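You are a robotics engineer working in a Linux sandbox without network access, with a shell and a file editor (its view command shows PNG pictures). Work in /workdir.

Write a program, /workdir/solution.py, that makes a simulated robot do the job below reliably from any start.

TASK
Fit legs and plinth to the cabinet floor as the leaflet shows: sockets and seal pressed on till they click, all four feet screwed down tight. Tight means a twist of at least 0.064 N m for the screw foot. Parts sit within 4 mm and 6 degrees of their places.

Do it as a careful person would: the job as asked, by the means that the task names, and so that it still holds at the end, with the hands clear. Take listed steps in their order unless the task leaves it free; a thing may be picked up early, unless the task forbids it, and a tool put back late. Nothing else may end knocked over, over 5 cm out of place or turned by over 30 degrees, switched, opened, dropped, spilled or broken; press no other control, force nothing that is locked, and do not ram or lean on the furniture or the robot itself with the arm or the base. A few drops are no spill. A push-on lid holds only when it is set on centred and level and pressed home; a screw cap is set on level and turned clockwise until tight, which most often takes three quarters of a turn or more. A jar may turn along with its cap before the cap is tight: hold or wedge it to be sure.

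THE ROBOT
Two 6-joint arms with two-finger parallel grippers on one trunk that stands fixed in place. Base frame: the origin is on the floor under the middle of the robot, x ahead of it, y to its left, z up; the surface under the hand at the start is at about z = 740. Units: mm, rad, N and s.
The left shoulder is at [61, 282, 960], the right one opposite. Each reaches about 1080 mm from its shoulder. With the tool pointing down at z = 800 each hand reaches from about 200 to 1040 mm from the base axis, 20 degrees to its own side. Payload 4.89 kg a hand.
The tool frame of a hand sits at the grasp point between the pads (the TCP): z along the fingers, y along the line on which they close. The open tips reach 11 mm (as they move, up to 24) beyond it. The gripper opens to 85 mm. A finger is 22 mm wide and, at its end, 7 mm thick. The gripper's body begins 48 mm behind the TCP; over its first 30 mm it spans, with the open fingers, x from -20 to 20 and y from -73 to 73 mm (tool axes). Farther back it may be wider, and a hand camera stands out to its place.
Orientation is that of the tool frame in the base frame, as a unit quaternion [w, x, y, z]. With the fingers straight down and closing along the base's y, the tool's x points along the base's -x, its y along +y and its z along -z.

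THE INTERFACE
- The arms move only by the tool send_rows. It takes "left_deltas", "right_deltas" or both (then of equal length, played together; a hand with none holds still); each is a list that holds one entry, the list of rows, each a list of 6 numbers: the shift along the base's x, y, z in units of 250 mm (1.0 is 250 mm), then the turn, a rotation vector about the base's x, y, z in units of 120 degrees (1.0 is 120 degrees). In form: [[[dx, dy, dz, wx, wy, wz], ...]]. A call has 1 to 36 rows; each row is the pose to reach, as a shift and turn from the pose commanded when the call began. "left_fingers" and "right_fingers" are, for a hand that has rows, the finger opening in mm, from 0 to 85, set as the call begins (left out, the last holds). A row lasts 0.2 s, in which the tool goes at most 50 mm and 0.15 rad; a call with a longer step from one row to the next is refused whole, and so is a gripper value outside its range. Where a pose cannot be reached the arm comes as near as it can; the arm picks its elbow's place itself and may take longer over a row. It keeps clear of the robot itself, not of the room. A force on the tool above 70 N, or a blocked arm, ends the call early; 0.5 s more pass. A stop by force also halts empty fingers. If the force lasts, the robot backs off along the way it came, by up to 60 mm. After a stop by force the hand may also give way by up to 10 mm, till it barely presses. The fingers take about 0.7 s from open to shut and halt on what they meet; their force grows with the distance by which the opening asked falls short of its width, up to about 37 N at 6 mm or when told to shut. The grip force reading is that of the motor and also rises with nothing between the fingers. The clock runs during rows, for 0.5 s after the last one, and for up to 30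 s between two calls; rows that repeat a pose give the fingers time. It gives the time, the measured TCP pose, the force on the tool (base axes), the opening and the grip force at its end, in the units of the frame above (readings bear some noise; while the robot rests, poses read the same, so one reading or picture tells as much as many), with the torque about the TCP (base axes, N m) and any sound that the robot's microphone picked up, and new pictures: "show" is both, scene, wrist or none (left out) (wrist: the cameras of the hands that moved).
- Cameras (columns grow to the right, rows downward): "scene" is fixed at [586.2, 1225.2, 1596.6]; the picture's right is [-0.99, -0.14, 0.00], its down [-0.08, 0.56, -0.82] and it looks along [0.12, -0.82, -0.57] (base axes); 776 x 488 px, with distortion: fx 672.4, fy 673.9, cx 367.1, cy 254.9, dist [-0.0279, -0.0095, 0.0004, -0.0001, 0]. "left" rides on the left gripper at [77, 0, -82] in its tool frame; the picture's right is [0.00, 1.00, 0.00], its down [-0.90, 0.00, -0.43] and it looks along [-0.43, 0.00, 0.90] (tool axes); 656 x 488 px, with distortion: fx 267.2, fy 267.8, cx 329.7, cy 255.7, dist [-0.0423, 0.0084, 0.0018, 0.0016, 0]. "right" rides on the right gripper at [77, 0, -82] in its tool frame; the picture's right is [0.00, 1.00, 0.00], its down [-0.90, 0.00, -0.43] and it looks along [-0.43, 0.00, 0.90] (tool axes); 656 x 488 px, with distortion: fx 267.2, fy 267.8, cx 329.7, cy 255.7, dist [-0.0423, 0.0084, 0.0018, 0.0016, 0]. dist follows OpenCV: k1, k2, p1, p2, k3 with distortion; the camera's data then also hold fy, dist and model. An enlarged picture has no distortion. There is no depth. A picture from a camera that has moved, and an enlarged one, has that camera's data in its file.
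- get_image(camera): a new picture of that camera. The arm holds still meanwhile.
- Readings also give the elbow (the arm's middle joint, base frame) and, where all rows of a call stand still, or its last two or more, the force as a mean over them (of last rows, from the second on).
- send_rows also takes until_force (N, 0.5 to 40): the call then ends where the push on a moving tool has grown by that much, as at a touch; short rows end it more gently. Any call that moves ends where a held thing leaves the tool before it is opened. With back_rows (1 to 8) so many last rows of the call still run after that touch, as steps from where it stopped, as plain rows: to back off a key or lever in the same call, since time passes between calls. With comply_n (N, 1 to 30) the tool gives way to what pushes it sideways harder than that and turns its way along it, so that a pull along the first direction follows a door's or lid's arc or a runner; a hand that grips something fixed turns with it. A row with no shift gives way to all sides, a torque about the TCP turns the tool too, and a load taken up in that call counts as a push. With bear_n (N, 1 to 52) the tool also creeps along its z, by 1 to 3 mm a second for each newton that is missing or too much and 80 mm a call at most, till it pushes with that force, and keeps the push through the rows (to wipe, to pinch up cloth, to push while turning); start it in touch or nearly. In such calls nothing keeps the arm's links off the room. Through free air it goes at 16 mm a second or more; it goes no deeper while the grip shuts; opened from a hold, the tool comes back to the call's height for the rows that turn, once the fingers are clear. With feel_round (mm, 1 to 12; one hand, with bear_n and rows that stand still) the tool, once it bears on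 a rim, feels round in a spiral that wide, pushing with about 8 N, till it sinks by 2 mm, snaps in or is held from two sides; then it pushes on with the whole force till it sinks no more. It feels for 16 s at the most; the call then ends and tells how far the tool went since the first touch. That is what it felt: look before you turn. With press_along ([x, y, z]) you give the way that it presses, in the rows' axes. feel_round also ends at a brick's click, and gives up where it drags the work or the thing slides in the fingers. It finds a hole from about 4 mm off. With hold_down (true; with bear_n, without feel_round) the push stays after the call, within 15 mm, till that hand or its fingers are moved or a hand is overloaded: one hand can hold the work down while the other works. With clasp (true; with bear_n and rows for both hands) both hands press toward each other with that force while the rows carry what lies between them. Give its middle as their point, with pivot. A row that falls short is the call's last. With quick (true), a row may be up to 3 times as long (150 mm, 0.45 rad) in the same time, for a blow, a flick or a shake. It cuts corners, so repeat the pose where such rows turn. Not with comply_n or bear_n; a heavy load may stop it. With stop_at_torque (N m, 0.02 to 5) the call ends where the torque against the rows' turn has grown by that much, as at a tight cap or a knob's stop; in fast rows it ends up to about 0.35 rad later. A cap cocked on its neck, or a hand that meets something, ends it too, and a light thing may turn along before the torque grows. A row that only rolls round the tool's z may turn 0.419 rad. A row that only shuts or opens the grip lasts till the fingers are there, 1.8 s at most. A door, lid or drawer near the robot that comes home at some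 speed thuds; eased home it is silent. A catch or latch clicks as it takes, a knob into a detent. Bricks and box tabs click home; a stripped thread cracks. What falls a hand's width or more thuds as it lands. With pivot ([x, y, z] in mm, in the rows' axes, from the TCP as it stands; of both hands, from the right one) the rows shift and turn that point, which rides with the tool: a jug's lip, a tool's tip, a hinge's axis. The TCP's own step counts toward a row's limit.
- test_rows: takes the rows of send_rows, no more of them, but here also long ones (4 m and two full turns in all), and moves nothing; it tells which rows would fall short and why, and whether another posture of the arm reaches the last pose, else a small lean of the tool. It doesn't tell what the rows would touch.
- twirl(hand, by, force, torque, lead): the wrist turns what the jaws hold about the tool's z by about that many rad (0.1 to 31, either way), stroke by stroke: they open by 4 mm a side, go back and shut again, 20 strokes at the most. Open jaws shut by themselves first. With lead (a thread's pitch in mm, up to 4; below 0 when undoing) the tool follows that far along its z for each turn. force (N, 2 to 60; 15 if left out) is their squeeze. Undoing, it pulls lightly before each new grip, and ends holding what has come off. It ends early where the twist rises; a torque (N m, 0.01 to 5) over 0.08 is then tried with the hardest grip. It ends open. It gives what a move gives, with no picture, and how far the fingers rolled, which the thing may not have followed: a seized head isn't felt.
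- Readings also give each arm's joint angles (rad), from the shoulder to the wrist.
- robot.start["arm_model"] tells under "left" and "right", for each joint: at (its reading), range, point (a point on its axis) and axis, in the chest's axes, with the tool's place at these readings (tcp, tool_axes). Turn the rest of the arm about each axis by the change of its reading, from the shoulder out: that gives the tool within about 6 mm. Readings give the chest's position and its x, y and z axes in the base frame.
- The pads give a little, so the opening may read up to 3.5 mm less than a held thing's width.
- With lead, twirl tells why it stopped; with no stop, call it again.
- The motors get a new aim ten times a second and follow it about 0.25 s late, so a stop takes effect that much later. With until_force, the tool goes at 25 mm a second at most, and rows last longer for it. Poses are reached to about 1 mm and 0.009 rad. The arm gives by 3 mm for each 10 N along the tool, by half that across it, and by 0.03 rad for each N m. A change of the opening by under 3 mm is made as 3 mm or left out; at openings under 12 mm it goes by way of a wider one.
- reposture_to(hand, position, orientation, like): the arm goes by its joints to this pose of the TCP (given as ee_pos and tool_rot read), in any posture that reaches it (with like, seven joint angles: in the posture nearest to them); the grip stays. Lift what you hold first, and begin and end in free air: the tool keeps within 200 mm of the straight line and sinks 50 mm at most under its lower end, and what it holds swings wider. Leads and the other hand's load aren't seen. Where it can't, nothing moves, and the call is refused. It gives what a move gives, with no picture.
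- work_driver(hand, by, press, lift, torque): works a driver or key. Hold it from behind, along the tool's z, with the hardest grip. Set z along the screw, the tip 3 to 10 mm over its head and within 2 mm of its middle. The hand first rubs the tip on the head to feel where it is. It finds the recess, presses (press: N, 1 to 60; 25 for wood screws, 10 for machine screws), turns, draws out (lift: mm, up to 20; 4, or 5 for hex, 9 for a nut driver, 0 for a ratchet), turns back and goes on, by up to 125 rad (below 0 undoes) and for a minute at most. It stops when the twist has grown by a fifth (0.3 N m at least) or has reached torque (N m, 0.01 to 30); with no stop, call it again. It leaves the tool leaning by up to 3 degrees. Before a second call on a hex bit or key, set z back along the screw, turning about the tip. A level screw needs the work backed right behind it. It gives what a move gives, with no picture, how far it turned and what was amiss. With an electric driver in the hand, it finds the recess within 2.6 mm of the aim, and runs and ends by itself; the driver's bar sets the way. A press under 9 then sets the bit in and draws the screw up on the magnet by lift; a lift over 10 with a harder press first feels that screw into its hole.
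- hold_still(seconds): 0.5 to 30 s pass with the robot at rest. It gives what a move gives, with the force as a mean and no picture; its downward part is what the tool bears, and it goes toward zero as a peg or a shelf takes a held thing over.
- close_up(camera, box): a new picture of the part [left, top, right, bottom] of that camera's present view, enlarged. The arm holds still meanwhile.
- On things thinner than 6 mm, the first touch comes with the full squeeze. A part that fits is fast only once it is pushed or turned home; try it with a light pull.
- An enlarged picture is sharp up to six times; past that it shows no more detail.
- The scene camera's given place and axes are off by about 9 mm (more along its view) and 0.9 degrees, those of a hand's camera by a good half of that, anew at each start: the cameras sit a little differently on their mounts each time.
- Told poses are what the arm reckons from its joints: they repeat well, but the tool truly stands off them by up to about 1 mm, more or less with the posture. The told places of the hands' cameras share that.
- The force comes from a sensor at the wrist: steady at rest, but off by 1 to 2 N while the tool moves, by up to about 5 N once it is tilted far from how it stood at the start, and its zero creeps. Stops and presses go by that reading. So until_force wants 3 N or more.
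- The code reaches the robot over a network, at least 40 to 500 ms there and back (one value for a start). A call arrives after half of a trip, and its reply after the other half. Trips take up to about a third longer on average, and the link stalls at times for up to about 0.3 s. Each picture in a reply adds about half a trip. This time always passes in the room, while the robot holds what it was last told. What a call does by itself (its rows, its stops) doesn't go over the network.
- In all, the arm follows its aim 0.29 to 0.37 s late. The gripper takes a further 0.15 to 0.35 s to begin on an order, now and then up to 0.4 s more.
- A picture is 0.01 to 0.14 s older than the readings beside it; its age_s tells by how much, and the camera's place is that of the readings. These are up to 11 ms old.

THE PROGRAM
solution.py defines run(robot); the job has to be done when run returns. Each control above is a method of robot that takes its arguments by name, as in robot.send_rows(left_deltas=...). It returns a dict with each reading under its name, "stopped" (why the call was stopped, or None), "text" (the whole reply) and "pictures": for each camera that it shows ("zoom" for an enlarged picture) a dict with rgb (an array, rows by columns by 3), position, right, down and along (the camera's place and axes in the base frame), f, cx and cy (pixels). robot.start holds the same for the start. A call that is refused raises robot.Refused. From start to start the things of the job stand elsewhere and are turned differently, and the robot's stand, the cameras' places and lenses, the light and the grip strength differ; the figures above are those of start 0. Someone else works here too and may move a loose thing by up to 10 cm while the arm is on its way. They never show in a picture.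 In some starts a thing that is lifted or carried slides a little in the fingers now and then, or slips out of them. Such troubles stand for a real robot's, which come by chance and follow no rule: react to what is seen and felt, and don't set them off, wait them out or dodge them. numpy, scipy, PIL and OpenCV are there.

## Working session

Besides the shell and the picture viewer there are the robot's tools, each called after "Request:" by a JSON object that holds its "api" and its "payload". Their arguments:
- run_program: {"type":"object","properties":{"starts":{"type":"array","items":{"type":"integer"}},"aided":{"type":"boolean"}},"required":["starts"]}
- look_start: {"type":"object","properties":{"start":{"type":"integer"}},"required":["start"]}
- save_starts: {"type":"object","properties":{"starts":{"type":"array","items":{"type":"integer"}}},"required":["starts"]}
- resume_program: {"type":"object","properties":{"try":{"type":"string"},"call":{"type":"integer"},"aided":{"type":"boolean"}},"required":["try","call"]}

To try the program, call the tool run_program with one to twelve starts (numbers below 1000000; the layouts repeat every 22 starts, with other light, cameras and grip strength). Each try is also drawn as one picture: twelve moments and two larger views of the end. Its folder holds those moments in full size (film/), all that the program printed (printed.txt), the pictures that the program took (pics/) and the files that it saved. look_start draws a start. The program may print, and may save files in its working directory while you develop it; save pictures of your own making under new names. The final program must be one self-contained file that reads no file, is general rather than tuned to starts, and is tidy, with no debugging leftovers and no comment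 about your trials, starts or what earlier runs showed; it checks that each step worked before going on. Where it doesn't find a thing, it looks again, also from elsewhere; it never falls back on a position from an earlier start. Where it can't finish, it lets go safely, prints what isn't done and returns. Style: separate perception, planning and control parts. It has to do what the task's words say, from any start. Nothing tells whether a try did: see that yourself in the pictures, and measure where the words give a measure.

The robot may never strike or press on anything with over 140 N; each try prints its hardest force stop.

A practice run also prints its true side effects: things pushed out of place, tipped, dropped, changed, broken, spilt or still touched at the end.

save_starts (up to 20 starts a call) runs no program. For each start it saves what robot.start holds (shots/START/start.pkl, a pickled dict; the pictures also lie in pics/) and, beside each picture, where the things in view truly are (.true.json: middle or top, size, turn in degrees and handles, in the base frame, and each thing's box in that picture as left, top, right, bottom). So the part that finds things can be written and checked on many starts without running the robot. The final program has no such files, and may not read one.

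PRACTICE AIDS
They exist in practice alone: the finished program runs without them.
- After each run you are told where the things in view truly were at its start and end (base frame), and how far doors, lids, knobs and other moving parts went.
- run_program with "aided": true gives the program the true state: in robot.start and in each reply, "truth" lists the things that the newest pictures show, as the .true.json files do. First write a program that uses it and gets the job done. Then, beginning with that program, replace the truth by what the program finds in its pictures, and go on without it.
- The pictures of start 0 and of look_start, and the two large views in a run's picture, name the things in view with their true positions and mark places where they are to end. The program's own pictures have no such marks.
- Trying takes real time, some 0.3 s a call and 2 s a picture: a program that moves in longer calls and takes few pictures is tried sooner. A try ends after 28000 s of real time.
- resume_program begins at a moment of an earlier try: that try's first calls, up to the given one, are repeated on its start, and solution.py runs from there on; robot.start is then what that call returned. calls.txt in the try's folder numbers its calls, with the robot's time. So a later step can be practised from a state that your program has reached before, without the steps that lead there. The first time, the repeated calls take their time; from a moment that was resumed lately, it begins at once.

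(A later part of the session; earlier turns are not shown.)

Request:
{"api": "run_program", "payload": {"starts": [48,52,53,54,55,56,59,61,65,69,70,72], "aided": true}}

```text
start 48: the program ran to its end; ended at 1905 s after 643 calls; force stops 0; side effects: none; picture: runs/019_start48/film.png
truly, at the start (base frame, mm): leg tube middle [812.0, 354.0, 802.0], turned -2.0 degrees; leg tube middle [1018.0, 301.0, 756.0], turned 88.0 degrees; leg tube middle [745.0, 326.0, 802.0], turned -154.0 degrees; leg tube middle [927.0, 207.0, 802.0], turned -163.0 degrees; plinth clip middle [845.0, 164.0, 764.0], turned 108.0 degrees; plinth clip middle [883.0, -227.0, 764.0], turned 65.0 degrees; plinth board middle [795.0, -434.0, 813.0], turned -180.0 degrees; leg socket middle [724.0, 173.0, 772.0], turned 74.0 degrees; screw foot middle [690.0, -238.0, 769.0], turned -90.0 degrees; leg socket middle [627.0, 268.0, 766.0], turned 124.0 degrees; screw foot middle [690.0, -324.0, 769.0], turned -90.0 degrees; leg socket middle [728.0, 431.0, 766.0], turned -136.0 degrees; screw foot middle [785.0, -238.0, 769.0], turned -90.0 degrees; leg socket middle [606.0, 416.0, 760.0], turned -101.0 degrees; screw foot middle [785.0, -324.0, 769.0], turned -90.0 degrees; plinth seal middle [795.0, -385.0, 766.0], turned 0.0 degrees
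truly, at the end (base frame, mm): leg tube middle [709.0, -129.0, 828.0], turned -2.0 degrees; leg tube middle [710.0, 71.0, 828.0], turned 88.0 degrees; leg tube middle [838.0, -130.0, 828.0], turned 178.0 degrees; leg tube middle [840.0, 70.0, 828.0], turned 178.0 degrees; plinth clip middle [852.0, 70.0, 812.0], turned -90.0 degrees; plinth clip middle [851.0, -130.0, 812.0], turned -92.0 degrees; plinth board middle [890.0, -32.0, 827.0], turned -90.0 degrees; leg socket middle [839.0, -130.0, 780.0], turned 90.0 degrees; screw foot middle [839.0, -130.0, 873.0], turned -93.0 degrees; leg socket middle [840.0, 70.0, 780.0], turned 90.0 degrees; screw foot middle [709.0, -129.0, 873.0], turned -32.0 degrees; leg socket middle [710.0, 71.0, 780.0], turned -90.0 degrees; screw foot middle [840.0, 70.0, 873.0], turned -62.0 degrees; leg socket middle [709.0, -129.0, 780.0], turned -90.0 degrees; screw foot middle [710.0, 71.0, 873.0], turned -31.0 degrees; plinth seal middle [904.0, -32.0, 881.0], turned 90.0 degrees
All parts are fitted.
[dev] real 3471 s (robot 3242, cpu 91), sim 1905 s, calls 643, pictures 149

start 52: the program ran to its end; ended at 2115 s after 699 calls; force stops 0; side effects: none; picture: runs/019_start52/film.png
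truly, at the start (base frame, mm): leg tube middle [929.0, 334.0, 802.0], turned 75.0 degrees; leg tube middle [1014.0, 411.0, 756.0], turned -87.0 degrees; leg tube middle [1017.0, 221.0, 756.0], turned 90.0 degrees; leg tube middle [846.0, 575.0, 756.0], turned -177.0 degrees; plinth clip middle [836.0, 303.0, 764.0], turned 135.0 degrees; plinth clip middle [977.0, -129.0, 758.0], turned -179.0 degrees; plinth board middle [825.0, -374.0, 809.0], turned -15.0 degrees; leg socket middle [670.0, 470.0, 774.0], turned -90.0 degrees; screw foot middle [690.0, -138.0, 769.0], turned -90.0 degrees; leg socket middle [674.0, 311.0, 772.0], turned -163.0 degrees; screw foot middle [690.0, -224.0, 769.0], turned -90.0 degrees; leg socket middle [752.0, 521.0, 766.0], turned -102.0 degrees; screw foot middle [879.0, -220.0, 769.0], turned -24.0 degrees; leg socket middle [755.0, 370.0, 774.0], turned -90.0 degrees; screw foot middle [785.0, -224.0, 769.0], turned -90.0 degrees; plinth seal middle [795.0, -285.0, 766.0], turned 0.0 degrees
truly, at the end (base frame, mm): leg tube middle [839.0, -31.0, 828.0], turned 88.0 degrees; leg tube middle [709.0, -30.0, 828.0], turned -1.0 degrees; leg tube middle [710.0, 170.0, 828.0], turned 88.0 degrees; leg tube middle [840.0, 170.0, 828.0], turned 88.0 degrees; plinth clip middle [852.0, -31.0, 812.0], turned -92.0 degrees; plinth clip middle [853.0, 169.0, 812.0], turned -92.0 degrees; plinth board middle [891.0, 69.0, 827.0], turned -90.0 degrees; leg socket middle [839.0, -31.0, 780.0], turned -90.0 degrees; screw foot middle [839.0, -31.0, 873.0], turned -91.0 degrees; leg socket middle [710.0, 170.0, 780.0], turned -90.0 degrees; screw foot middle [840.0, 170.0, 873.0], turned -61.0 degrees; leg socket middle [709.0, -30.0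, 780.0], turned -90.0 degrees; screw foot middle [709.0, -30.0, 873.0], turned -24.0 degrees; leg socket middle [840.0, 170.0, 780.0], turned -90.0 degrees; screw foot middle [710.0, 170.0, 873.0], turned -91.0 degrees; plinth seal middle [905.0, 69.0, 881.0], turned -90.0 degrees
All parts are fitted.
[dev] real 3666 s (robot 3543, cpu 101), sim 2115 s, calls 699, pictures 167

start 53: the program ran to its end; ended at 1893 s after 638 calls; force stops 0; side effects: none; picture: runs/019_start53/film.png
truly, at the start (base frame, mm): leg tube middle [828.0, 481.0, 756.0], turned -179.0 degrees; leg tube middle [987.0, 226.0, 802.0], turned -57.0 degrees; leg tube middle [998.0, 485.0, 756.0], turned -3.0 degrees; leg tube middle [939.0, 157.0, 802.0], turned 41.0 degrees; plinth clip middle [750.0, 172.0, 764.0], turned 122.0 degrees; plinth clip middle [985.0, -321.0, 764.0], turned 171.0 degrees; plinth board middle [845.0, -434.0, 813.0], turned 180.0 degrees; leg socket middle [664.0, 407.0, 760.0], turned 65.0 degrees; screw foot middle [740.0, -238.0, 769.0], turned -90.0 degrees; leg socket middle [720.0, 270.0, 774.0], turned -90.0 degrees; screw foot middle [740.0, -324.0, 769.0], turned -90.0 degrees; leg socket middle [764.0, 372.0, 772.0], turned 90.0 degrees; screw foot middle [836.0, -253.0, 769.0], turned 99.0 degrees; leg socket middle [815.0, 261.0, 774.0], turned -31.0 degrees; screw foot middle [835.0, -324.0, 769.0], turned -90.0 degrees; plinth seal middle [845.0, -385.0, 766.0], turned 0.0 degrees
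truly, at the end (base frame, mm): leg tube middle [758.0, -129.0, 828.0], turned 89.0 degrees; leg tube middle [889.0, 71.0, 828.0], turned -90.0 degrees; leg tube middle [759.0, 71.0, 828.0], turned -2.0 degrees; leg tube middle [889.0, -129.0, 828.0], turned 0.0 degrees; plinth clip middle [902.0, 71.0, 812.0], turned -90.0 degrees; plinth clip middle [902.0, -129.0, 812.0], turned -90.0 degrees; plinth board middle [941.0, -28.0, 827.0], turned -90.0 degrees; leg socket middle [759.0, 71.0, 780.0], turned 90.0 degrees; screw foot middle [889.0, -129.0, 873.0], turned -90.0 degrees; leg socket middle [888.0, -129.0, 780.0], turned -90.0 degrees; screw foot middle [759.0, 71.0, 873.0], turned -31.0 degrees; leg socket middle [758.0, -129.0, 780.0], turned 90.0 degrees; screw foot middle [758.0, -129.0, 873.0], turned 101.0 degrees; leg socket middle [889.0, 71.0, 780.0], turned -90.0 degrees; screw foot middle [889.0, 71.0, 873.0], turned -30.0 degrees; plinth seal middle [955.0, -28.0, 881.0], turned 90.0 degrees
All parts are fitted.
[dev] real 3427 s (robot 3178, cpu 104), sim 1893 s, calls 638, pictures 151

start 54: the program ran to its end; ended at 2034 s after 644 calls; force stops 0; side effects: none; picture: runs/019_start54/film.png
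truly, at the start (base frame, mm): leg tube middle [805.0, 455.0, 802.0], turned 118.0 degrees; leg tube middle [1008.0, 537.0, 802.0], turned -76.0 degrees; leg tube middle [908.0, 390.0, 802.0], turned -165.0 degrees; leg tube middle [978.0, 309.0, 802.0], turned -130.0 degrees; plinth clip middle [994.0, 374.0, 764.0], turned 91.0 degrees; plinth clip middle [943.0, -175.0, 764.0], turned -176.0 degrees; plinth board middle [845.0, -284.0, 813.0], turned 180.0 degrees; leg socket middle [720.0, 520.0, 774.0], turned -90.0 degrees; screw foot middle [740.0, -88.0, 769.0], turned -90.0 degrees; leg socket middle [726.0, 394.0, 774.0], turned 119.0 degrees; screw foot middle [690.0, -162.0, 769.0], turned 11.0 degrees; leg socket middle [805.0, 520.0, 774.0], turned -90.0 degrees; screw foot middle [835.0, -88.0, 769.0], turned -90.0 degrees; leg socket middle [837.0, 311.0, 772.0], turned 6.0 degrees; screw foot middle [835.0, -174.0, 769.0], turned -90.0 degrees; plinth seal middle [845.0, -235.0, 766.0], turned 0.0 degrees
truly, at the end (base frame, mm): leg tube middle [888.0, 20.0, 828.0], turned 89.0 degrees; leg tube middle [760.0, 221.0, 828.0], turned -92.0 degrees; leg tube middle [891.0, 220.0, 828.0], turned 180.0 degrees; leg tube middle [759.0, 21.0, 828.0], turned 179.0 degrees; plinth clip middle [904.0, 220.0, 812.0], turned -89.0 degrees; plinth clip middle [902.0, 20.0, 813.0], turned -91.0 degrees; plinth board middle [942.0, 121.0, 827.0], turned -91.0 degrees; leg socket middle [890.0, 220.0, 780.0], turned -90.0 degrees; screw foot middle [891.0, 220.0, 873.0], turned -58.0 degrees; leg socket middle [889.0, 20.0, 780.0], turned 90.0 degrees; screw foot middle [759.0, 21.0, 873.0], turned 5.0 degrees; leg socket middle [760.0, 221.0, 780.0],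 turned -90.0 degrees; screw foot middle [888.0, 20.0, 873.0], turned -91.0 degrees; leg socket middle [759.0, 21.0, 780.0], turned -90.0 degrees; screw foot middle [760.0, 221.0, 873.0], turned -62.0 degrees; plinth seal middle [956.0, 121.0, 881.0], turned -91.0 degrees
All parts are fitted.
[dev] real 3923 s (robot 3777, cpu 68), sim 2034 s, calls 644, pictures 152

start 55: the program ran to its end; ended at 2259 s after 726 calls; force stops 0; side effects: none; picture: runs/019_start55/film.png
truly, at the start (base frame, mm): leg tube middle [865.0, 483.0, 756.0], turned -17.0 degrees; leg tube middle [916.0, 471.0, 756.0], turned -2.0 degrees; leg tube middle [880.0, 204.0, 802.0], turned -23.0 degrees; leg tube middle [948.0, 210.0, 802.0], turned 34.0 degrees; plinth clip middle [685.0, 173.0, 764.0], turned -148.0 degrees; plinth clip middle [867.0, -229.0, 764.0], turned 73.0 degrees; plinth board middle [795.0, -434.0, 813.0], turned -180.0 degrees; leg socket middle [670.0, 370.0, 774.0], turned -90.0 degrees; screw foot middle [657.0, -231.0, 769.0], turned -9.0 degrees; leg socket middle [670.0, 270.0, 774.0], turned -90.0 degrees; screw foot middle [690.0, -324.0, 769.0], turned -90.0 degrees; leg socket middle [755.0, 370.0, 774.0], turned -90.0 degrees; screw foot middle [742.0, -248.0, 769.0], turned -16.0 degrees; leg socket middle [811.0, 198.0, 772.0], turned -108.0 degrees; screw foot middle [769.0, -325.0, 769.0], turned -6.0 degrees; plinth seal middle [795.0, -385.0, 766.0], turned 0.0 degrees
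truly, at the end (base frame, mm): leg tube middle [709.0, 70.0, 828.0], turned -2.0 degrees; leg tube middle [708.0, -130.0, 828.0], turned -1.0 degrees; leg tube middle [838.0, 70.0, 828.0], turned 0.0 degrees; leg tube middle [838.0, -130.0, 828.0], turned 0.0 degrees; plinth clip middle [851.0, -128.0, 812.0], turned -84.0 degrees; plinth clip middle [851.0, 69.0, 812.0], turned -92.0 degrees; plinth board middle [889.0, -29.0, 827.0], turned -90.0 degrees; leg socket middle [708.0, -130.0, 780.0], turned -90.0 degrees; screw foot middle [838.0, 70.0, 873.0], turned 21.0 degrees; leg socket middle [838.0, -130.0, 780.0], turned -90.0 degrees; screw foot middle [708.0, -130.0, 873.0], turned -31.0 degrees; leg socket middle [709.0, 70.0, 780.0], turned -90.0 degrees; screw foot middle [838.0, -130.0, 873.0], turned 13.0 degrees; leg socket middle [839.0, 69.0, 780.0], turned -90.0 degrees; screw foot middle [709.0, 70.0, 873.0], turned 52.0 degrees; plinth seal middle [903.0, -29.0, 881.0], turned 90.0 degrees
Mishap: the leg tube is not where it was thought to be.
All parts are fitted.
[dev] real 4023 s (robot 3779, cpu 118), sim 2258 s, calls 726, pictures 182

start 56: the program ran to its end; ended at 1993 s after 677 calls; force stops 0; side effects: none; picture: runs/019_start56/film.png
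truly, at the start (base frame, mm): leg tube middle [849.0, 465.0, 805.0], turned -90.0 degrees; leg tube middle [1020.0, 504.0, 756.0], turned 81.0 degrees; leg tube middle [943.0, 300.0, 802.0], turned 133.0 degrees; leg tube middle [766.0, 263.0, 802.0], turned 123.0 degrees; plinth clip middle [623.0, 260.0, 762.0], turned 90.0 degrees; plinth clip middle [934.0, -186.0, 764.0], turned 54.0 degrees; plinth board middle [795.0, -334.0, 813.0], turned 180.0 degrees; leg socket middle [659.0, 488.0, 774.0], turned -40.0 degrees; screw foot middle [690.0, -138.0, 769.0], turned -90.0 degrees; leg socket middle [630.0, 332.0, 766.0], turned -23.0 degrees; screw foot middle [638.0, -220.0, 769.0], turned -23.0 degrees; leg socket middle [755.0, 470.0, 774.0], turned -90.0 degrees; screw foot middle [785.0, -138.0, 769.0], turned -90.0 degrees; leg socket middle [755.0, 370.0, 774.0], turned -90.0 degrees; screw foot middle [785.0, -224.0, 769.0], turned -90.0 degrees; plinth seal middle [795.0, -285.0, 766.0], turned 0.0 degrees
truly, at the end (base frame, mm): leg tube middle [839.0, 170.0, 828.0], turned -90.0 degrees; leg tube middle [709.0, 171.0, 828.0], turned -2.0 degrees; leg tube middle [708.0, -29.0, 828.0], turned 88.0 degrees; leg tube middle [839.0, -30.0, 828.0], turned 90.0 degrees; plinth clip middle [851.0, -30.0, 812.0], turned -88.0 degrees; plinth clip middle [851.0, 170.0, 812.0], turned -91.0 degrees; plinth board middle [890.0, 70.0, 827.0], turned -90.0 degrees; leg socket middle [838.0, -30.0, 780.0], turned -90.0 degrees; screw foot middle [839.0, -30.0, 873.0], turned -90.0 degrees; leg socket middle [709.0, 171.0, 780.0], turned -90.0 degrees; screw foot middle [839.0, 170.0, 873.0], turned 8.0 degrees; leg socket middle [839.0, 171.0, 780.0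], turned -90.0 degrees; screw foot middle [708.0, -29.0, 873.0], turned -91.0 degrees; leg socket middle [708.0, -29.0, 780.0], turned -90.0 degrees; screw foot middle [709.0, 171.0, 873.0], turned -91.0 degrees; plinth seal middle [904.0, 70.0, 881.0], turned -90.0 degrees
All parts are fitted.
[dev] real 3494 s (robot 3283, cpu 101), sim 1993 s, calls 677, pictures 159

start 59: the program ran to its end; ended at 1958 s after 684 calls; force stops 0; side effects: none; picture: runs/019_start59/film.png
truly, at the start (base frame, mm): leg tube middle [849.0, 365.0, 805.0], turned -90.0 degrees; leg tube middle [874.0, 467.0, 756.0], turned 180.0 degrees; leg tube middle [941.0, 175.0, 802.0], turned 130.0 degrees; leg tube middle [973.0, 483.0, 756.0], turned -17.0 degrees; plinth clip middle [819.0, 200.0, 764.0], turned -5.0 degrees; plinth clip middle [910.0, -288.0, 764.0], turned 1.0 degrees; plinth board middle [795.0, -434.0, 813.0], turned 180.0 degrees; leg socket middle [712.0, 414.0, 767.0], turned 66.0 degrees; screw foot middle [690.0, -238.0, 769.0], turned -90.0 degrees; leg socket middle [670.0, 270.0, 774.0], turned -90.0 degrees; screw foot middle [677.0, -322.0, 769.0], turned -166.0 degrees; leg socket middle [777.0, 290.0, 774.0], turned 24.0 degrees; screw foot middle [785.0, -238.0, 769.0], turned -90.0 degrees; leg socket middle [653.0, 190.0, 772.0], turned 167.0 degrees; screw foot middle [775.0, -328.0, 769.0], turned -166.0 degrees; plinth seal middle [795.0, -385.0, 766.0], turned 0.0 degrees
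truly, at the end (base frame, mm): leg tube middle [840.0, -130.0, 828.0], turned -91.0 degrees; leg tube middle [710.0, -130.0, 828.0], turned 180.0 degrees; leg tube middle [841.0, 69.0, 828.0], turned 89.0 degrees; leg tube middle [711.0, 70.0, 828.0], turned -92.0 degrees; plinth clip middle [855.0, 69.0, 812.0], turned -90.0 degrees; plinth clip middle [853.0, -131.0, 812.0], turned -91.0 degrees; plinth board middle [893.0, -33.0, 827.0], turned -90.0 degrees; leg socket middle [711.0, 70.0, 780.0], turned 90.0 degrees; screw foot middle [840.0, -130.0, 873.0], turned -92.0 degrees; leg socket middle [841.0, 69.0, 780.0], turned -90.0 degrees; screw foot middle [710.0, -130.0, 873.0], turned -105.0 degrees; leg socket middle [709.0, -130.0, 780.0], turned -90.0 degrees; screw foot middle [841.0, 69.0, 873.0], turned -60.0 degrees; leg socket middle [839.0, -130.0, 780.0], turned 90.0 degrees; screw foot middle [711.0, 70.0, 873.0], turned -78.0 degrees; plinth seal middle [907.0, -33.0, 881.0], turned 90.0 degrees
Mishap: there is no free way for the left arm.
Mishap: the hand did not get hold of the plinth clip.
All parts are fitted.
[dev] real 3318 s (robot 3108, cpu 91), sim 1958 s, calls 684, pictures 165

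start 61: the program ran to its end; ended at 2148 s after 636 calls; force stops 0; side effects: none; picture: runs/019_start61/film.png
truly, at the start (base frame, mm): leg tube middle [1016.0, 429.0, 756.0], turned 82.0 degrees; leg tube middle [880.0, 586.0, 756.0], turned -2.0 degrees; leg tube middle [849.0, 385.0, 805.0], turned -90.0 degrees; leg tube middle [792.0, 267.0, 802.0], turned 115.0 degrees; plinth clip middle [902.0, 298.0, 764.0], turned 63.0 degrees; plinth clip middle [944.0, -141.0, 764.0], turned -40.0 degrees; plinth board middle [795.0, -334.0, 813.0], turned 180.0 degrees; leg socket middle [646.0, 517.0, 766.0], turned 64.0 degrees; screw foot middle [635.0, -144.0, 769.0], turned 169.0 degrees; leg socket middle [671.0, 317.0, 773.0], turned 97.0 degrees; screw foot middle [690.0, -224.0, 769.0], turned -90.0 degrees; leg socket middle [773.0, 489.0, 774.0], turned -177.0 degrees; screw foot middle [771.0, -127.0, 769.0], turned 100.0 degrees; leg socket middle [755.0, 370.0, 774.0], turned -90.0 degrees; screw foot middle [828.0, -208.0, 769.0], turned -79.0 degrees; plinth seal middle [795.0, -285.0, 766.0], turned 0.0 degrees
truly, at the end (base frame, mm): leg tube middle [709.0, 170.0, 828.0], turned 178.0 degrees; leg tube middle [708.0, -30.0, 828.0], turned -92.0 degrees; leg tube middle [840.0, 169.0, 828.0], turned -90.0 degrees; leg tube middle [838.0, -31.0, 828.0], turned 90.0 degrees; plinth clip middle [853.0, 169.0, 812.0], turned -89.0 degrees; plinth clip middle [852.0, -31.0, 812.0], turned -90.0 degrees; plinth board middle [892.0, 70.0, 827.0], turned -90.0 degrees; leg socket middle [708.0, 170.0, 780.0], turned 90.0 degrees; screw foot middle [838.0, -31.0, 873.0], turned 167.0 degrees; leg socket middle [838.0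, -31.0, 780.0], turned 90.0 degrees; screw foot middle [841.0, 169.0, 873.0], turned -60.0 degrees; leg socket middle [839.0, 169.0, 780.0], turned 90.0 degrees; screw foot middle [708.0, 170.0, 873.0], turned -171.0 degrees; leg socket middle [708.0, -30.0, 780.0], turned -90.0 degrees; screw foot middle [708.0, -30.0, 873.0], turned -80.0 degrees; plinth seal middle [905.0, 70.0, 881.0], turned -90.0 degrees
All parts are fitted.
[dev] real 3815 s (robot 3603, cpu 89), sim 2147 s, calls 636, pictures 153

start 65: the program ran to its end; ended at 1865 s after 650 calls; force stops 0; side effects: none; picture: runs/019_start65/film.png
truly, at the start (base frame, mm): leg tube middle [912.0, 582.0, 756.0], turned -177.0 degrees; leg tube middle [1011.0, 411.0, 756.0], turned 86.0 degrees; leg tube middle [845.0, 288.0, 802.0], turned -145.0 degrees; leg tube middle [910.0, 279.0, 802.0], turned 132.0 degrees; plinth clip middle [620.0, 187.0, 760.0], turned -169.0 degrees; plinth clip middle [943.0, -205.0, 764.0], turned -173.0 degrees; plinth board middle [795.0, -334.0, 813.0], turned -180.0 degrees; leg socket middle [670.0, 470.0, 774.0], turned -90.0 degrees; screw foot middle [638.0, -132.0, 769.0], turned -28.0 degrees; leg socket middle [646.0, 296.0, 772.0], turned 35.0 degrees; screw foot middle [690.0, -224.0, 769.0], turned -90.0 degrees; leg socket middle [746.0, 527.0, 766.0], turned -116.0 degrees; screw foot middle [831.0, -136.0, 769.0], turned -64.0 degrees; leg socket middle [769.0, 347.0, 774.0], turned 168.0 degrees; screw foot middle [785.0, -224.0, 769.0], turned -90.0 degrees; plinth seal middle [795.0, -285.0, 766.0], turned 0.0 degrees
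truly, at the end (base frame, mm): leg tube middle [709.0, -30.0, 828.0], turned -2.0 degrees; leg tube middle [710.0, 170.0, 828.0], turned -2.0 degrees; leg tube middle [839.0, -31.0, 828.0], turned 180.0 degrees; leg tube middle [840.0, 169.0, 828.0], turned 88.0 degrees; plinth clip middle [853.0, 169.0, 812.0], turned -91.0 degrees; plinth clip middle [853.0, -31.0, 812.0], turned -89.0 degrees; plinth board middle [893.0, 68.0, 827.0], turned -90.0 degrees; leg socket middle [839.0, -31.0, 780.0], turned -90.0 degrees; screw foot middle [839.0, -31.0, 873.0], turned -29.0 degrees; leg socket middle [840.0, 169.0, 780.0], turned 90.0 degrees; screw foot middle [840.0, 169.0, 873.0], turned -61.0 degrees; leg socket middle [710.0, 170.0, 780.0], turned -90.0 degrees; screw foot middle [709.0, -30.0, 873.0], turned -66.0 degrees; leg socket middle [709.0, -30.0, 780.0], turned 90.0 degrees; screw foot middle [710.0, 170.0, 873.0], turned -92.0 degrees; plinth seal middle [907.0, 68.0, 881.0], turned -90.0 degrees
All parts are fitted.
[dev] real 3389 s (robot 3223, cpu 74), sim 1865 s, calls 650, pictures 154

start 69: the program ran to its end; ended at 2288 s after 708 calls; force stops 0; side effects: none; picture: runs/019_start69/film.png
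truly, at the start (base frame, mm): leg tube middle [657.0, 268.0, 802.0], turned 102.0 degrees; leg tube middle [1019.0, 319.0, 756.0], turned 93.0 degrees; leg tube middle [948.0, 261.0, 802.0], turned 59.0 degrees; leg tube middle [884.0, 309.0, 802.0], turned 149.0 degrees; plinth clip middle [778.0, 278.0, 764.0], turned -90.0 degrees; plinth clip middle [968.0, -226.0, 762.0], turned 97.0 degrees; plinth board middle [795.0, -334.0, 813.0], turned 180.0 degrees; leg socket middle [670.0, 470.0, 774.0], turned -90.0 degrees; screw foot middle [987.0, -45.0, 763.0], turned -87.0 degrees; leg socket middle [654.0, 325.0, 772.0], turned 13.0 degrees; screw foot middle [690.0, -224.0, 769.0], turned -90.0 degrees; leg socket middle [738.0, 535.0, 760.0], turned 171.0 degrees; screw foot middle [785.0, -138.0, 769.0], turned -90.0 degrees; leg socket middle [770.0, 400.0, 774.0], turned -161.0 degrees; screw foot middle [873.0, -155.0, 769.0], turned 100.0 degrees; plinth seal middle [795.0, -285.0, 766.0], turned 0.0 degrees
truly, at the end (base frame, mm): leg tube middle [839.0, -30.0, 828.0], turned 90.0 degrees; leg tube middle [710.0, 170.0, 828.0], turned 179.0 degrees; leg tube middle [708.0, -30.0, 828.0], turned -2.0 degrees; leg tube middle [840.0, 169.0, 828.0], turned 180.0 degrees; plinth clip middle [853.0, -30.0, 812.0], turned -88.0 degrees; plinth clip middle [854.0, 170.0, 812.0], turned -88.0 degrees; plinth board middle [893.0, 69.0, 827.0], turned -90.0 degrees; leg socket middle [839.0, -30.0, 780.0], turned -90.0 degrees; screw foot middle [710.0, 170.0, 873.0], turned -72.0 degrees; leg socket middle [710.0, 170.0, 780.0], turned 90.0 degrees; screw foot middle [840.0, 169.0, 873.0], turned -60.0 degrees; leg socket middle [709.0, -30.0, 780.0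], turned 90.0 degrees; screw foot middle [840.0, -30.0, 873.0], turned -91.0 degrees; leg socket middle [840.0, 170.0, 780.0], turned 90.0 degrees; screw foot middle [708.0, -30.0, 873.0], turned 99.0 degrees; plinth seal middle [906.0, 69.0, 881.0], turned -90.0 degrees
Mishap: the hand did not get hold of the screw foot.
All parts are fitted.
[dev] real 3847 s (robot 3649, cpu 99), sim 2288 s, calls 708, pictures 171

start 70: the program ran to its end; ended at 1886 s after 632 calls; force stops 0; side effects: none; picture: runs/019_start70/film.png
truly, at the start (base frame, mm): leg tube middle [812.0, 354.0, 802.0], turned -2.0 degrees; leg tube middle [1018.0, 301.0, 756.0], turned 88.0 degrees; leg tube middle [745.0, 326.0, 802.0], turned -154.0 degrees; leg tube middle [927.0, 207.0, 802.0], turned -163.0 degrees; plinth clip middle [845.0, 164.0, 764.0], turned 108.0 degrees; plinth clip middle [883.0, -227.0, 764.0], turned 65.0 degrees; plinth board middle [795.0, -434.0, 813.0], turned -180.0 degrees; leg socket middle [724.0, 173.0, 772.0], turned 74.0 degrees; screw foot middle [690.0, -238.0, 769.0], turned -90.0 degrees; leg socket middle [627.0, 268.0, 766.0], turned 124.0 degrees; screw foot middle [690.0, -324.0, 769.0], turned -90.0 degrees; leg socket middle [728.0, 431.0, 766.0], turned -136.0 degrees; screw foot middle [785.0, -238.0, 769.0], turned -90.0 degrees; leg socket middle [606.0, 416.0, 760.0], turned -101.0 degrees; screw foot middle [785.0, -324.0, 769.0], turned -90.0 degrees; plinth seal middle [795.0, -385.0, 766.0], turned 0.0 degrees
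truly, at the end (base frame, mm): leg tube middle [709.0, -129.0, 828.0], turned -2.0 degrees; leg tube middle [710.0, 71.0, 828.0], turned 90.0 degrees; leg tube middle [839.0, -130.0, 828.0], turned 178.0 degrees; leg tube middle [841.0, 70.0, 828.0], turned 178.0 degrees; plinth clip middle [853.0, 70.0, 812.0], turned -92.0 degrees; plinth clip middle [852.0, -130.0, 812.0], turned -91.0 degrees; plinth board middle [891.0, -29.0, 827.0], turned -90.0 degrees; leg socket middle [839.0, -130.0, 780.0], turned 90.0 degrees; screw foot middle [839.0, -130.0, 873.0], turned -92.0 degrees; leg socket middle [840.0, 70.0, 780.0], turned 90.0 degrees; screw foot middle [709.0, -129.0, 873.0], turned -32.0 degrees; leg socket middle [710.0, 71.0, 780.0], turned -90.0 degrees; screw foot middle [841.0, 70.0, 873.0], turned -55.0 degrees; leg socket middle [709.0, -129.0, 780.0], turned -90.0 degrees; screw foot middle [710.0, 71.0, 873.0], turned -29.0 degrees; plinth seal middle [905.0, -29.0, 881.0], turned 90.0 degrees
All parts are fitted.
[dev] real 3489 s (robot 3294, cpu 87), sim 1886 s, calls 632, pictures 149

start 72: the program ran to its end; ended at 1907 s after 674 calls; force stops 0; side effects: none; picture: runs/019_start72/film.png
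truly, at the start (base frame, mm): leg tube middle [849.0, 454.0, 802.0], turned -8.0 degrees; leg tube middle [876.0, 366.0, 802.0], turned -167.0 degrees; leg tube middle [802.0, 608.0, 802.0], turned -74.0 degrees; leg tube middle [844.0, 504.0, 802.0], turned 101.0 degrees; plinth clip middle [797.0, 388.0, 764.0], turned 114.0 degrees; plinth clip middle [949.0, -80.0, 764.0], turned 101.0 degrees; plinth board middle [845.0, -234.0, 813.0], turned 180.0 degrees; leg socket middle [721.0, 637.0, 760.0], turned -9.0 degrees; screw foot middle [740.0, -38.0, 769.0], turned -90.0 degrees; leg socket middle [658.0, 533.0, 765.0], turned -146.0 degrees; screw foot middle [740.0, -124.0, 769.0], turned -90.0 degrees; leg socket middle [974.0, 376.0, 772.0], turned -45.0 degrees; screw foot middle [835.0, -38.0, 769.0], turned -90.0 degrees; leg socket middle [704.0, 367.0, 772.0], turned 11.0 degrees; screw foot middle [835.0, -124.0, 769.0], turned -90.0 degrees; plinth seal middle [845.0, -185.0, 766.0], turned 0.0 degrees
truly, at the end (base frame, mm): leg tube middle [761.0, 270.0, 828.0], turned -2.0 degrees; leg tube middle [889.0, 69.0, 828.0], turned 178.0 degrees; leg tube middle [891.0, 269.0, 828.0], turned -91.0 degrees; leg tube middle [759.0, 70.0, 828.0], turned -2.0 degrees; plinth clip middle [902.0, 68.0, 812.0], turned -92.0 degrees; plinth clip middle [904.0, 268.0, 812.0], turned -93.0 degrees; plinth board middle [942.0, 169.0, 827.0], turned -90.0 degrees; leg socket middle [891.0, 269.0, 780.0], turned -90.0 degrees; screw foot middle [891.0, 269.0, 873.0], turned -60.0 degrees; leg socket middle [759.0, 70.0, 780.0], turned 90.0 degrees; screw foot middle [759.0, 70.0, 873.0], turned -62.0 degrees; leg socket middle [761.0, 270.0, 780.0],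 turned -90.0 degrees; screw foot middle [889.0, 69.0, 873.0], turned -93.0 degrees; leg socket middle [889.0, 69.0, 780.0], turned -90.0 degrees; screw foot middle [761.0, 270.0, 873.0], turned -66.0 degrees; plinth seal middle [956.0, 169.0, 881.0], turned -90.0 degrees
All parts are fitted.
[dev] real 3403 s (robot 3206, cpu 87), sim 1907 s, calls 674, pictures 162
```

```bash
cd /workdir && ls runs/019_start55 && cat runs/019_start55/printed.txt | head && cat /tmp/u4.py && cat /tmp/u3.py
```

```text
calls.txt
dev.txt
film
film.png
log.pkl
pics
printed.txt
s001_look_socket.jpg
s002_hand_socket.jpg
s003_hand_socket.jpg
s004_host_floor.jpg
s005_look_socket.jpg
s006_hand_socket.jpg
s007_hand_socket.jpg
s008_host_floor.jpg
s009_look_socket.jpg
s010_hand_socket.jpg
s011_hand_socket.jpg
s012_host_floor.jpg
s013_look_socket.jpg
s014_hand_socket.jpg
s015_hand_socket.jpg
s016_host_floor.jpg
s017_look_tube.jpg
s018_hand_tube.jpg
s019_hand_tube.jpg
s020_host_socket.jpg
s021_look_tube.jpg
s022_look_tube.jpg
s023_hand_tube.jpg
s024_hand_tube.jpg
s025_host_socket.jpg
s026_look_tube.jpg
s027_look_tube.jpg
s028_look_tube.jpg
s029_hand_tube.jpg
s030_hand_tube.jpg
s031_host_socket.jpg
s032_look_tube.jpg
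s033_look_tube.jpg
s034_hand_tube.jpg
s035_hand_tube.jpg
s036_host_socket.jpg
s037_look_tube.jpg
s038_look_clip.jpg
s039_hand_clip.jpg
s040_hand_clip.jpg
s041_host_tube.jpg
s042_look_clip.jpg
s043_look_clip.jpg
s044_hand_clip.jpg
s045_hand_clip.jpg
s046_host_tube.jpg
s047_look_clip.jpg
s048_look_foot.jpg
s049_hand_foot.jpg
s050_hand_foot.jpg
s051_host_tube.jpg
s052_look_foot.jpg
s053_look_foot.jpg
s054_look_foot.jpg
s055_look_foot.jpg
s056_hand_foot.jpg
s057_hand_foot.jpg
s058_host_tube.jpg
s059_look_foot.jpg
s060_look_foot.jpg
s061_look_foot.jpg
s062_look_foot.jpg
s063_hand_foot.jpg
s064_hand_foot.jpg
s065_host_tube.jpg
s066_look_foot.jpg
s067_look_foot.jpg
s068_look_foot.jpg
s069_look_foot.jpg
s070_hand_foot.jpg
s071_hand_foot.jpg
s072_host_tube.jpg
s073_look_foot.jpg
s074_look_foot.jpg
s075_look_foot.jpg
s076_look_board.jpg
s077_hand_board.jpg
s078_hand_board.jpg
s079_look_board.jpg
s080_look_clip.jpg
s081_look_seal.jpg
s082_hand_seal.jpg
s083_hand_seal.jpg
s084_host_board.jpg
s085_look_seal.jpg
s086_look_clip.jpg
solution.py
Mishap: the leg tube is not where it was thought to be.
All parts are fitted.
[dev] real 4023 s (robot 3779, cpu 118), sim 2258 s, calls 726, pictures 182
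import sys; sys.path.insert(0,'/workdir/dev')
from data import *
for run in sys.argv[1:]:
    L=pickle.load(open(run+'/log.pkl','rb')); print('==',run); last={}
    i0=max(n for n,(nm,k,r) in enumerate(L) if nm=='twirl')
    for n,(nm,k,r) in enumerate(L):
        if n<i0: continue
        s=''
        for t in r.get('truth',[]):
            if any(w in t['name'] for w in('board','seal')) and 820<t['centre'][2]<900 and t['centre'][0]>870 or 'clip' in t['name']:
                key=t['name']+('L' if 'clip' in t['name'] and t['centre'][1]>np.mean([u['centre'][1] for u in r['truth'] if 'socket' in u['name']] or [0]) else '')
                v=(t['centre'],t['yaw'],t['tilt'])
                if last.get(key)!=v: s+=f" {key[7:]} {t['centre']} {t['yaw']} t{t['tilt']}"
                last[key]=v
        if s: print(n,nm,{a:b for a,b in k.items() if 'deltas' not in a and a not in('box','press_along')},s)
    txt=open(run+'/dev.txt').read().splitlines()
    i=[k for k,l in enumerate(txt) if l.startswith('plinth board') and 'rest' not in l]
    print('\n'.join(l[:110] for l in txt[i[-1]:] if '!' not in l)); print([l for l in txt if l.startswith('calibrated')])
import sys; sys.path.insert(0,'/workdir/dev')
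from data import *
import re
OFF={0:(0,0),1:(0,100),2:(0,200),3:(0,100),4:(0,0),5:(0,0),6:(50,200),7:(0,100),8:(0,100),9:(50,0),10:(50,150),11:(0,0),12:(0,100),13:(0,0),14:(0,100),15:(0,0),16:(0,100),17:(0,100),18:(0,100),19:(0,100),20:(0,0),21:(0,100)}
num=lambda s:[float(x) for x in re.findall(r'-?\d+\.?\d*',s)]
for run in sorted(glob.glob('runs/01[4568]_start*')):
    if not os.path.exists(run+'/log.pkl') or not os.path.exists(run+'/dev.txt'): continue
    txt=open(run+'/dev.txt').read().splitlines()
    cal={l.split()[1]:num(l)[-3:] for l in txt if l.startswith('calibrated')}
    i=[k for k,l in enumerate(txt) if l.startswith('plinth board') and 'rest' not in l]
    if not i: continue
    side=txt[i[-1]].split(':')[1].split()[0]
    off=[l for l in txt[i[-1]:] if 'off seat' in l]
    if not off: continue
    hosts=[num(l.split('d[')[1]) for l in txt[i[-1]:i[-1]+4] if 'host' in l]
    L=pickle.load(open(run+'/log.pkl','rb'))
    B=[t['centre'] for _,_,r in L for t in r.get('truth',[]) if 'board' in t['name'] and 825<t['centre'][2]<830]
    S=[t['centre'] for _,_,r in L[-200:] for t in r.get('truth',[]) if 'socket' in t['name']]
    if not B: continue
    ox,oy=OFF[int(run.split('start')[-1])%22]; fy=-30+oy
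    sy=np.mean([s[1]-fy-np.sign(s[1]-fy)*100 for s in S]) if S else np.nan
    o=num(off[0])
    print(run[5:],side,'true dy %.1f (floor moved %.1f)'%(np.mean([b[1] for b in B[1:4]])-fy,sy),' meas(scene) %.1f  meas(own) %.1f'%(o[1],o[1]+cal['left'][1]-cal[side][1]),'own-true floor %.1f'%(cal[side][1]-fy),'clips(own)',[(round(h[1]+cal['left'][1]-cal[side][1],1),h[5]) for h in hosts],'x %.1f'%(B[-1][0]-892-ox))
```

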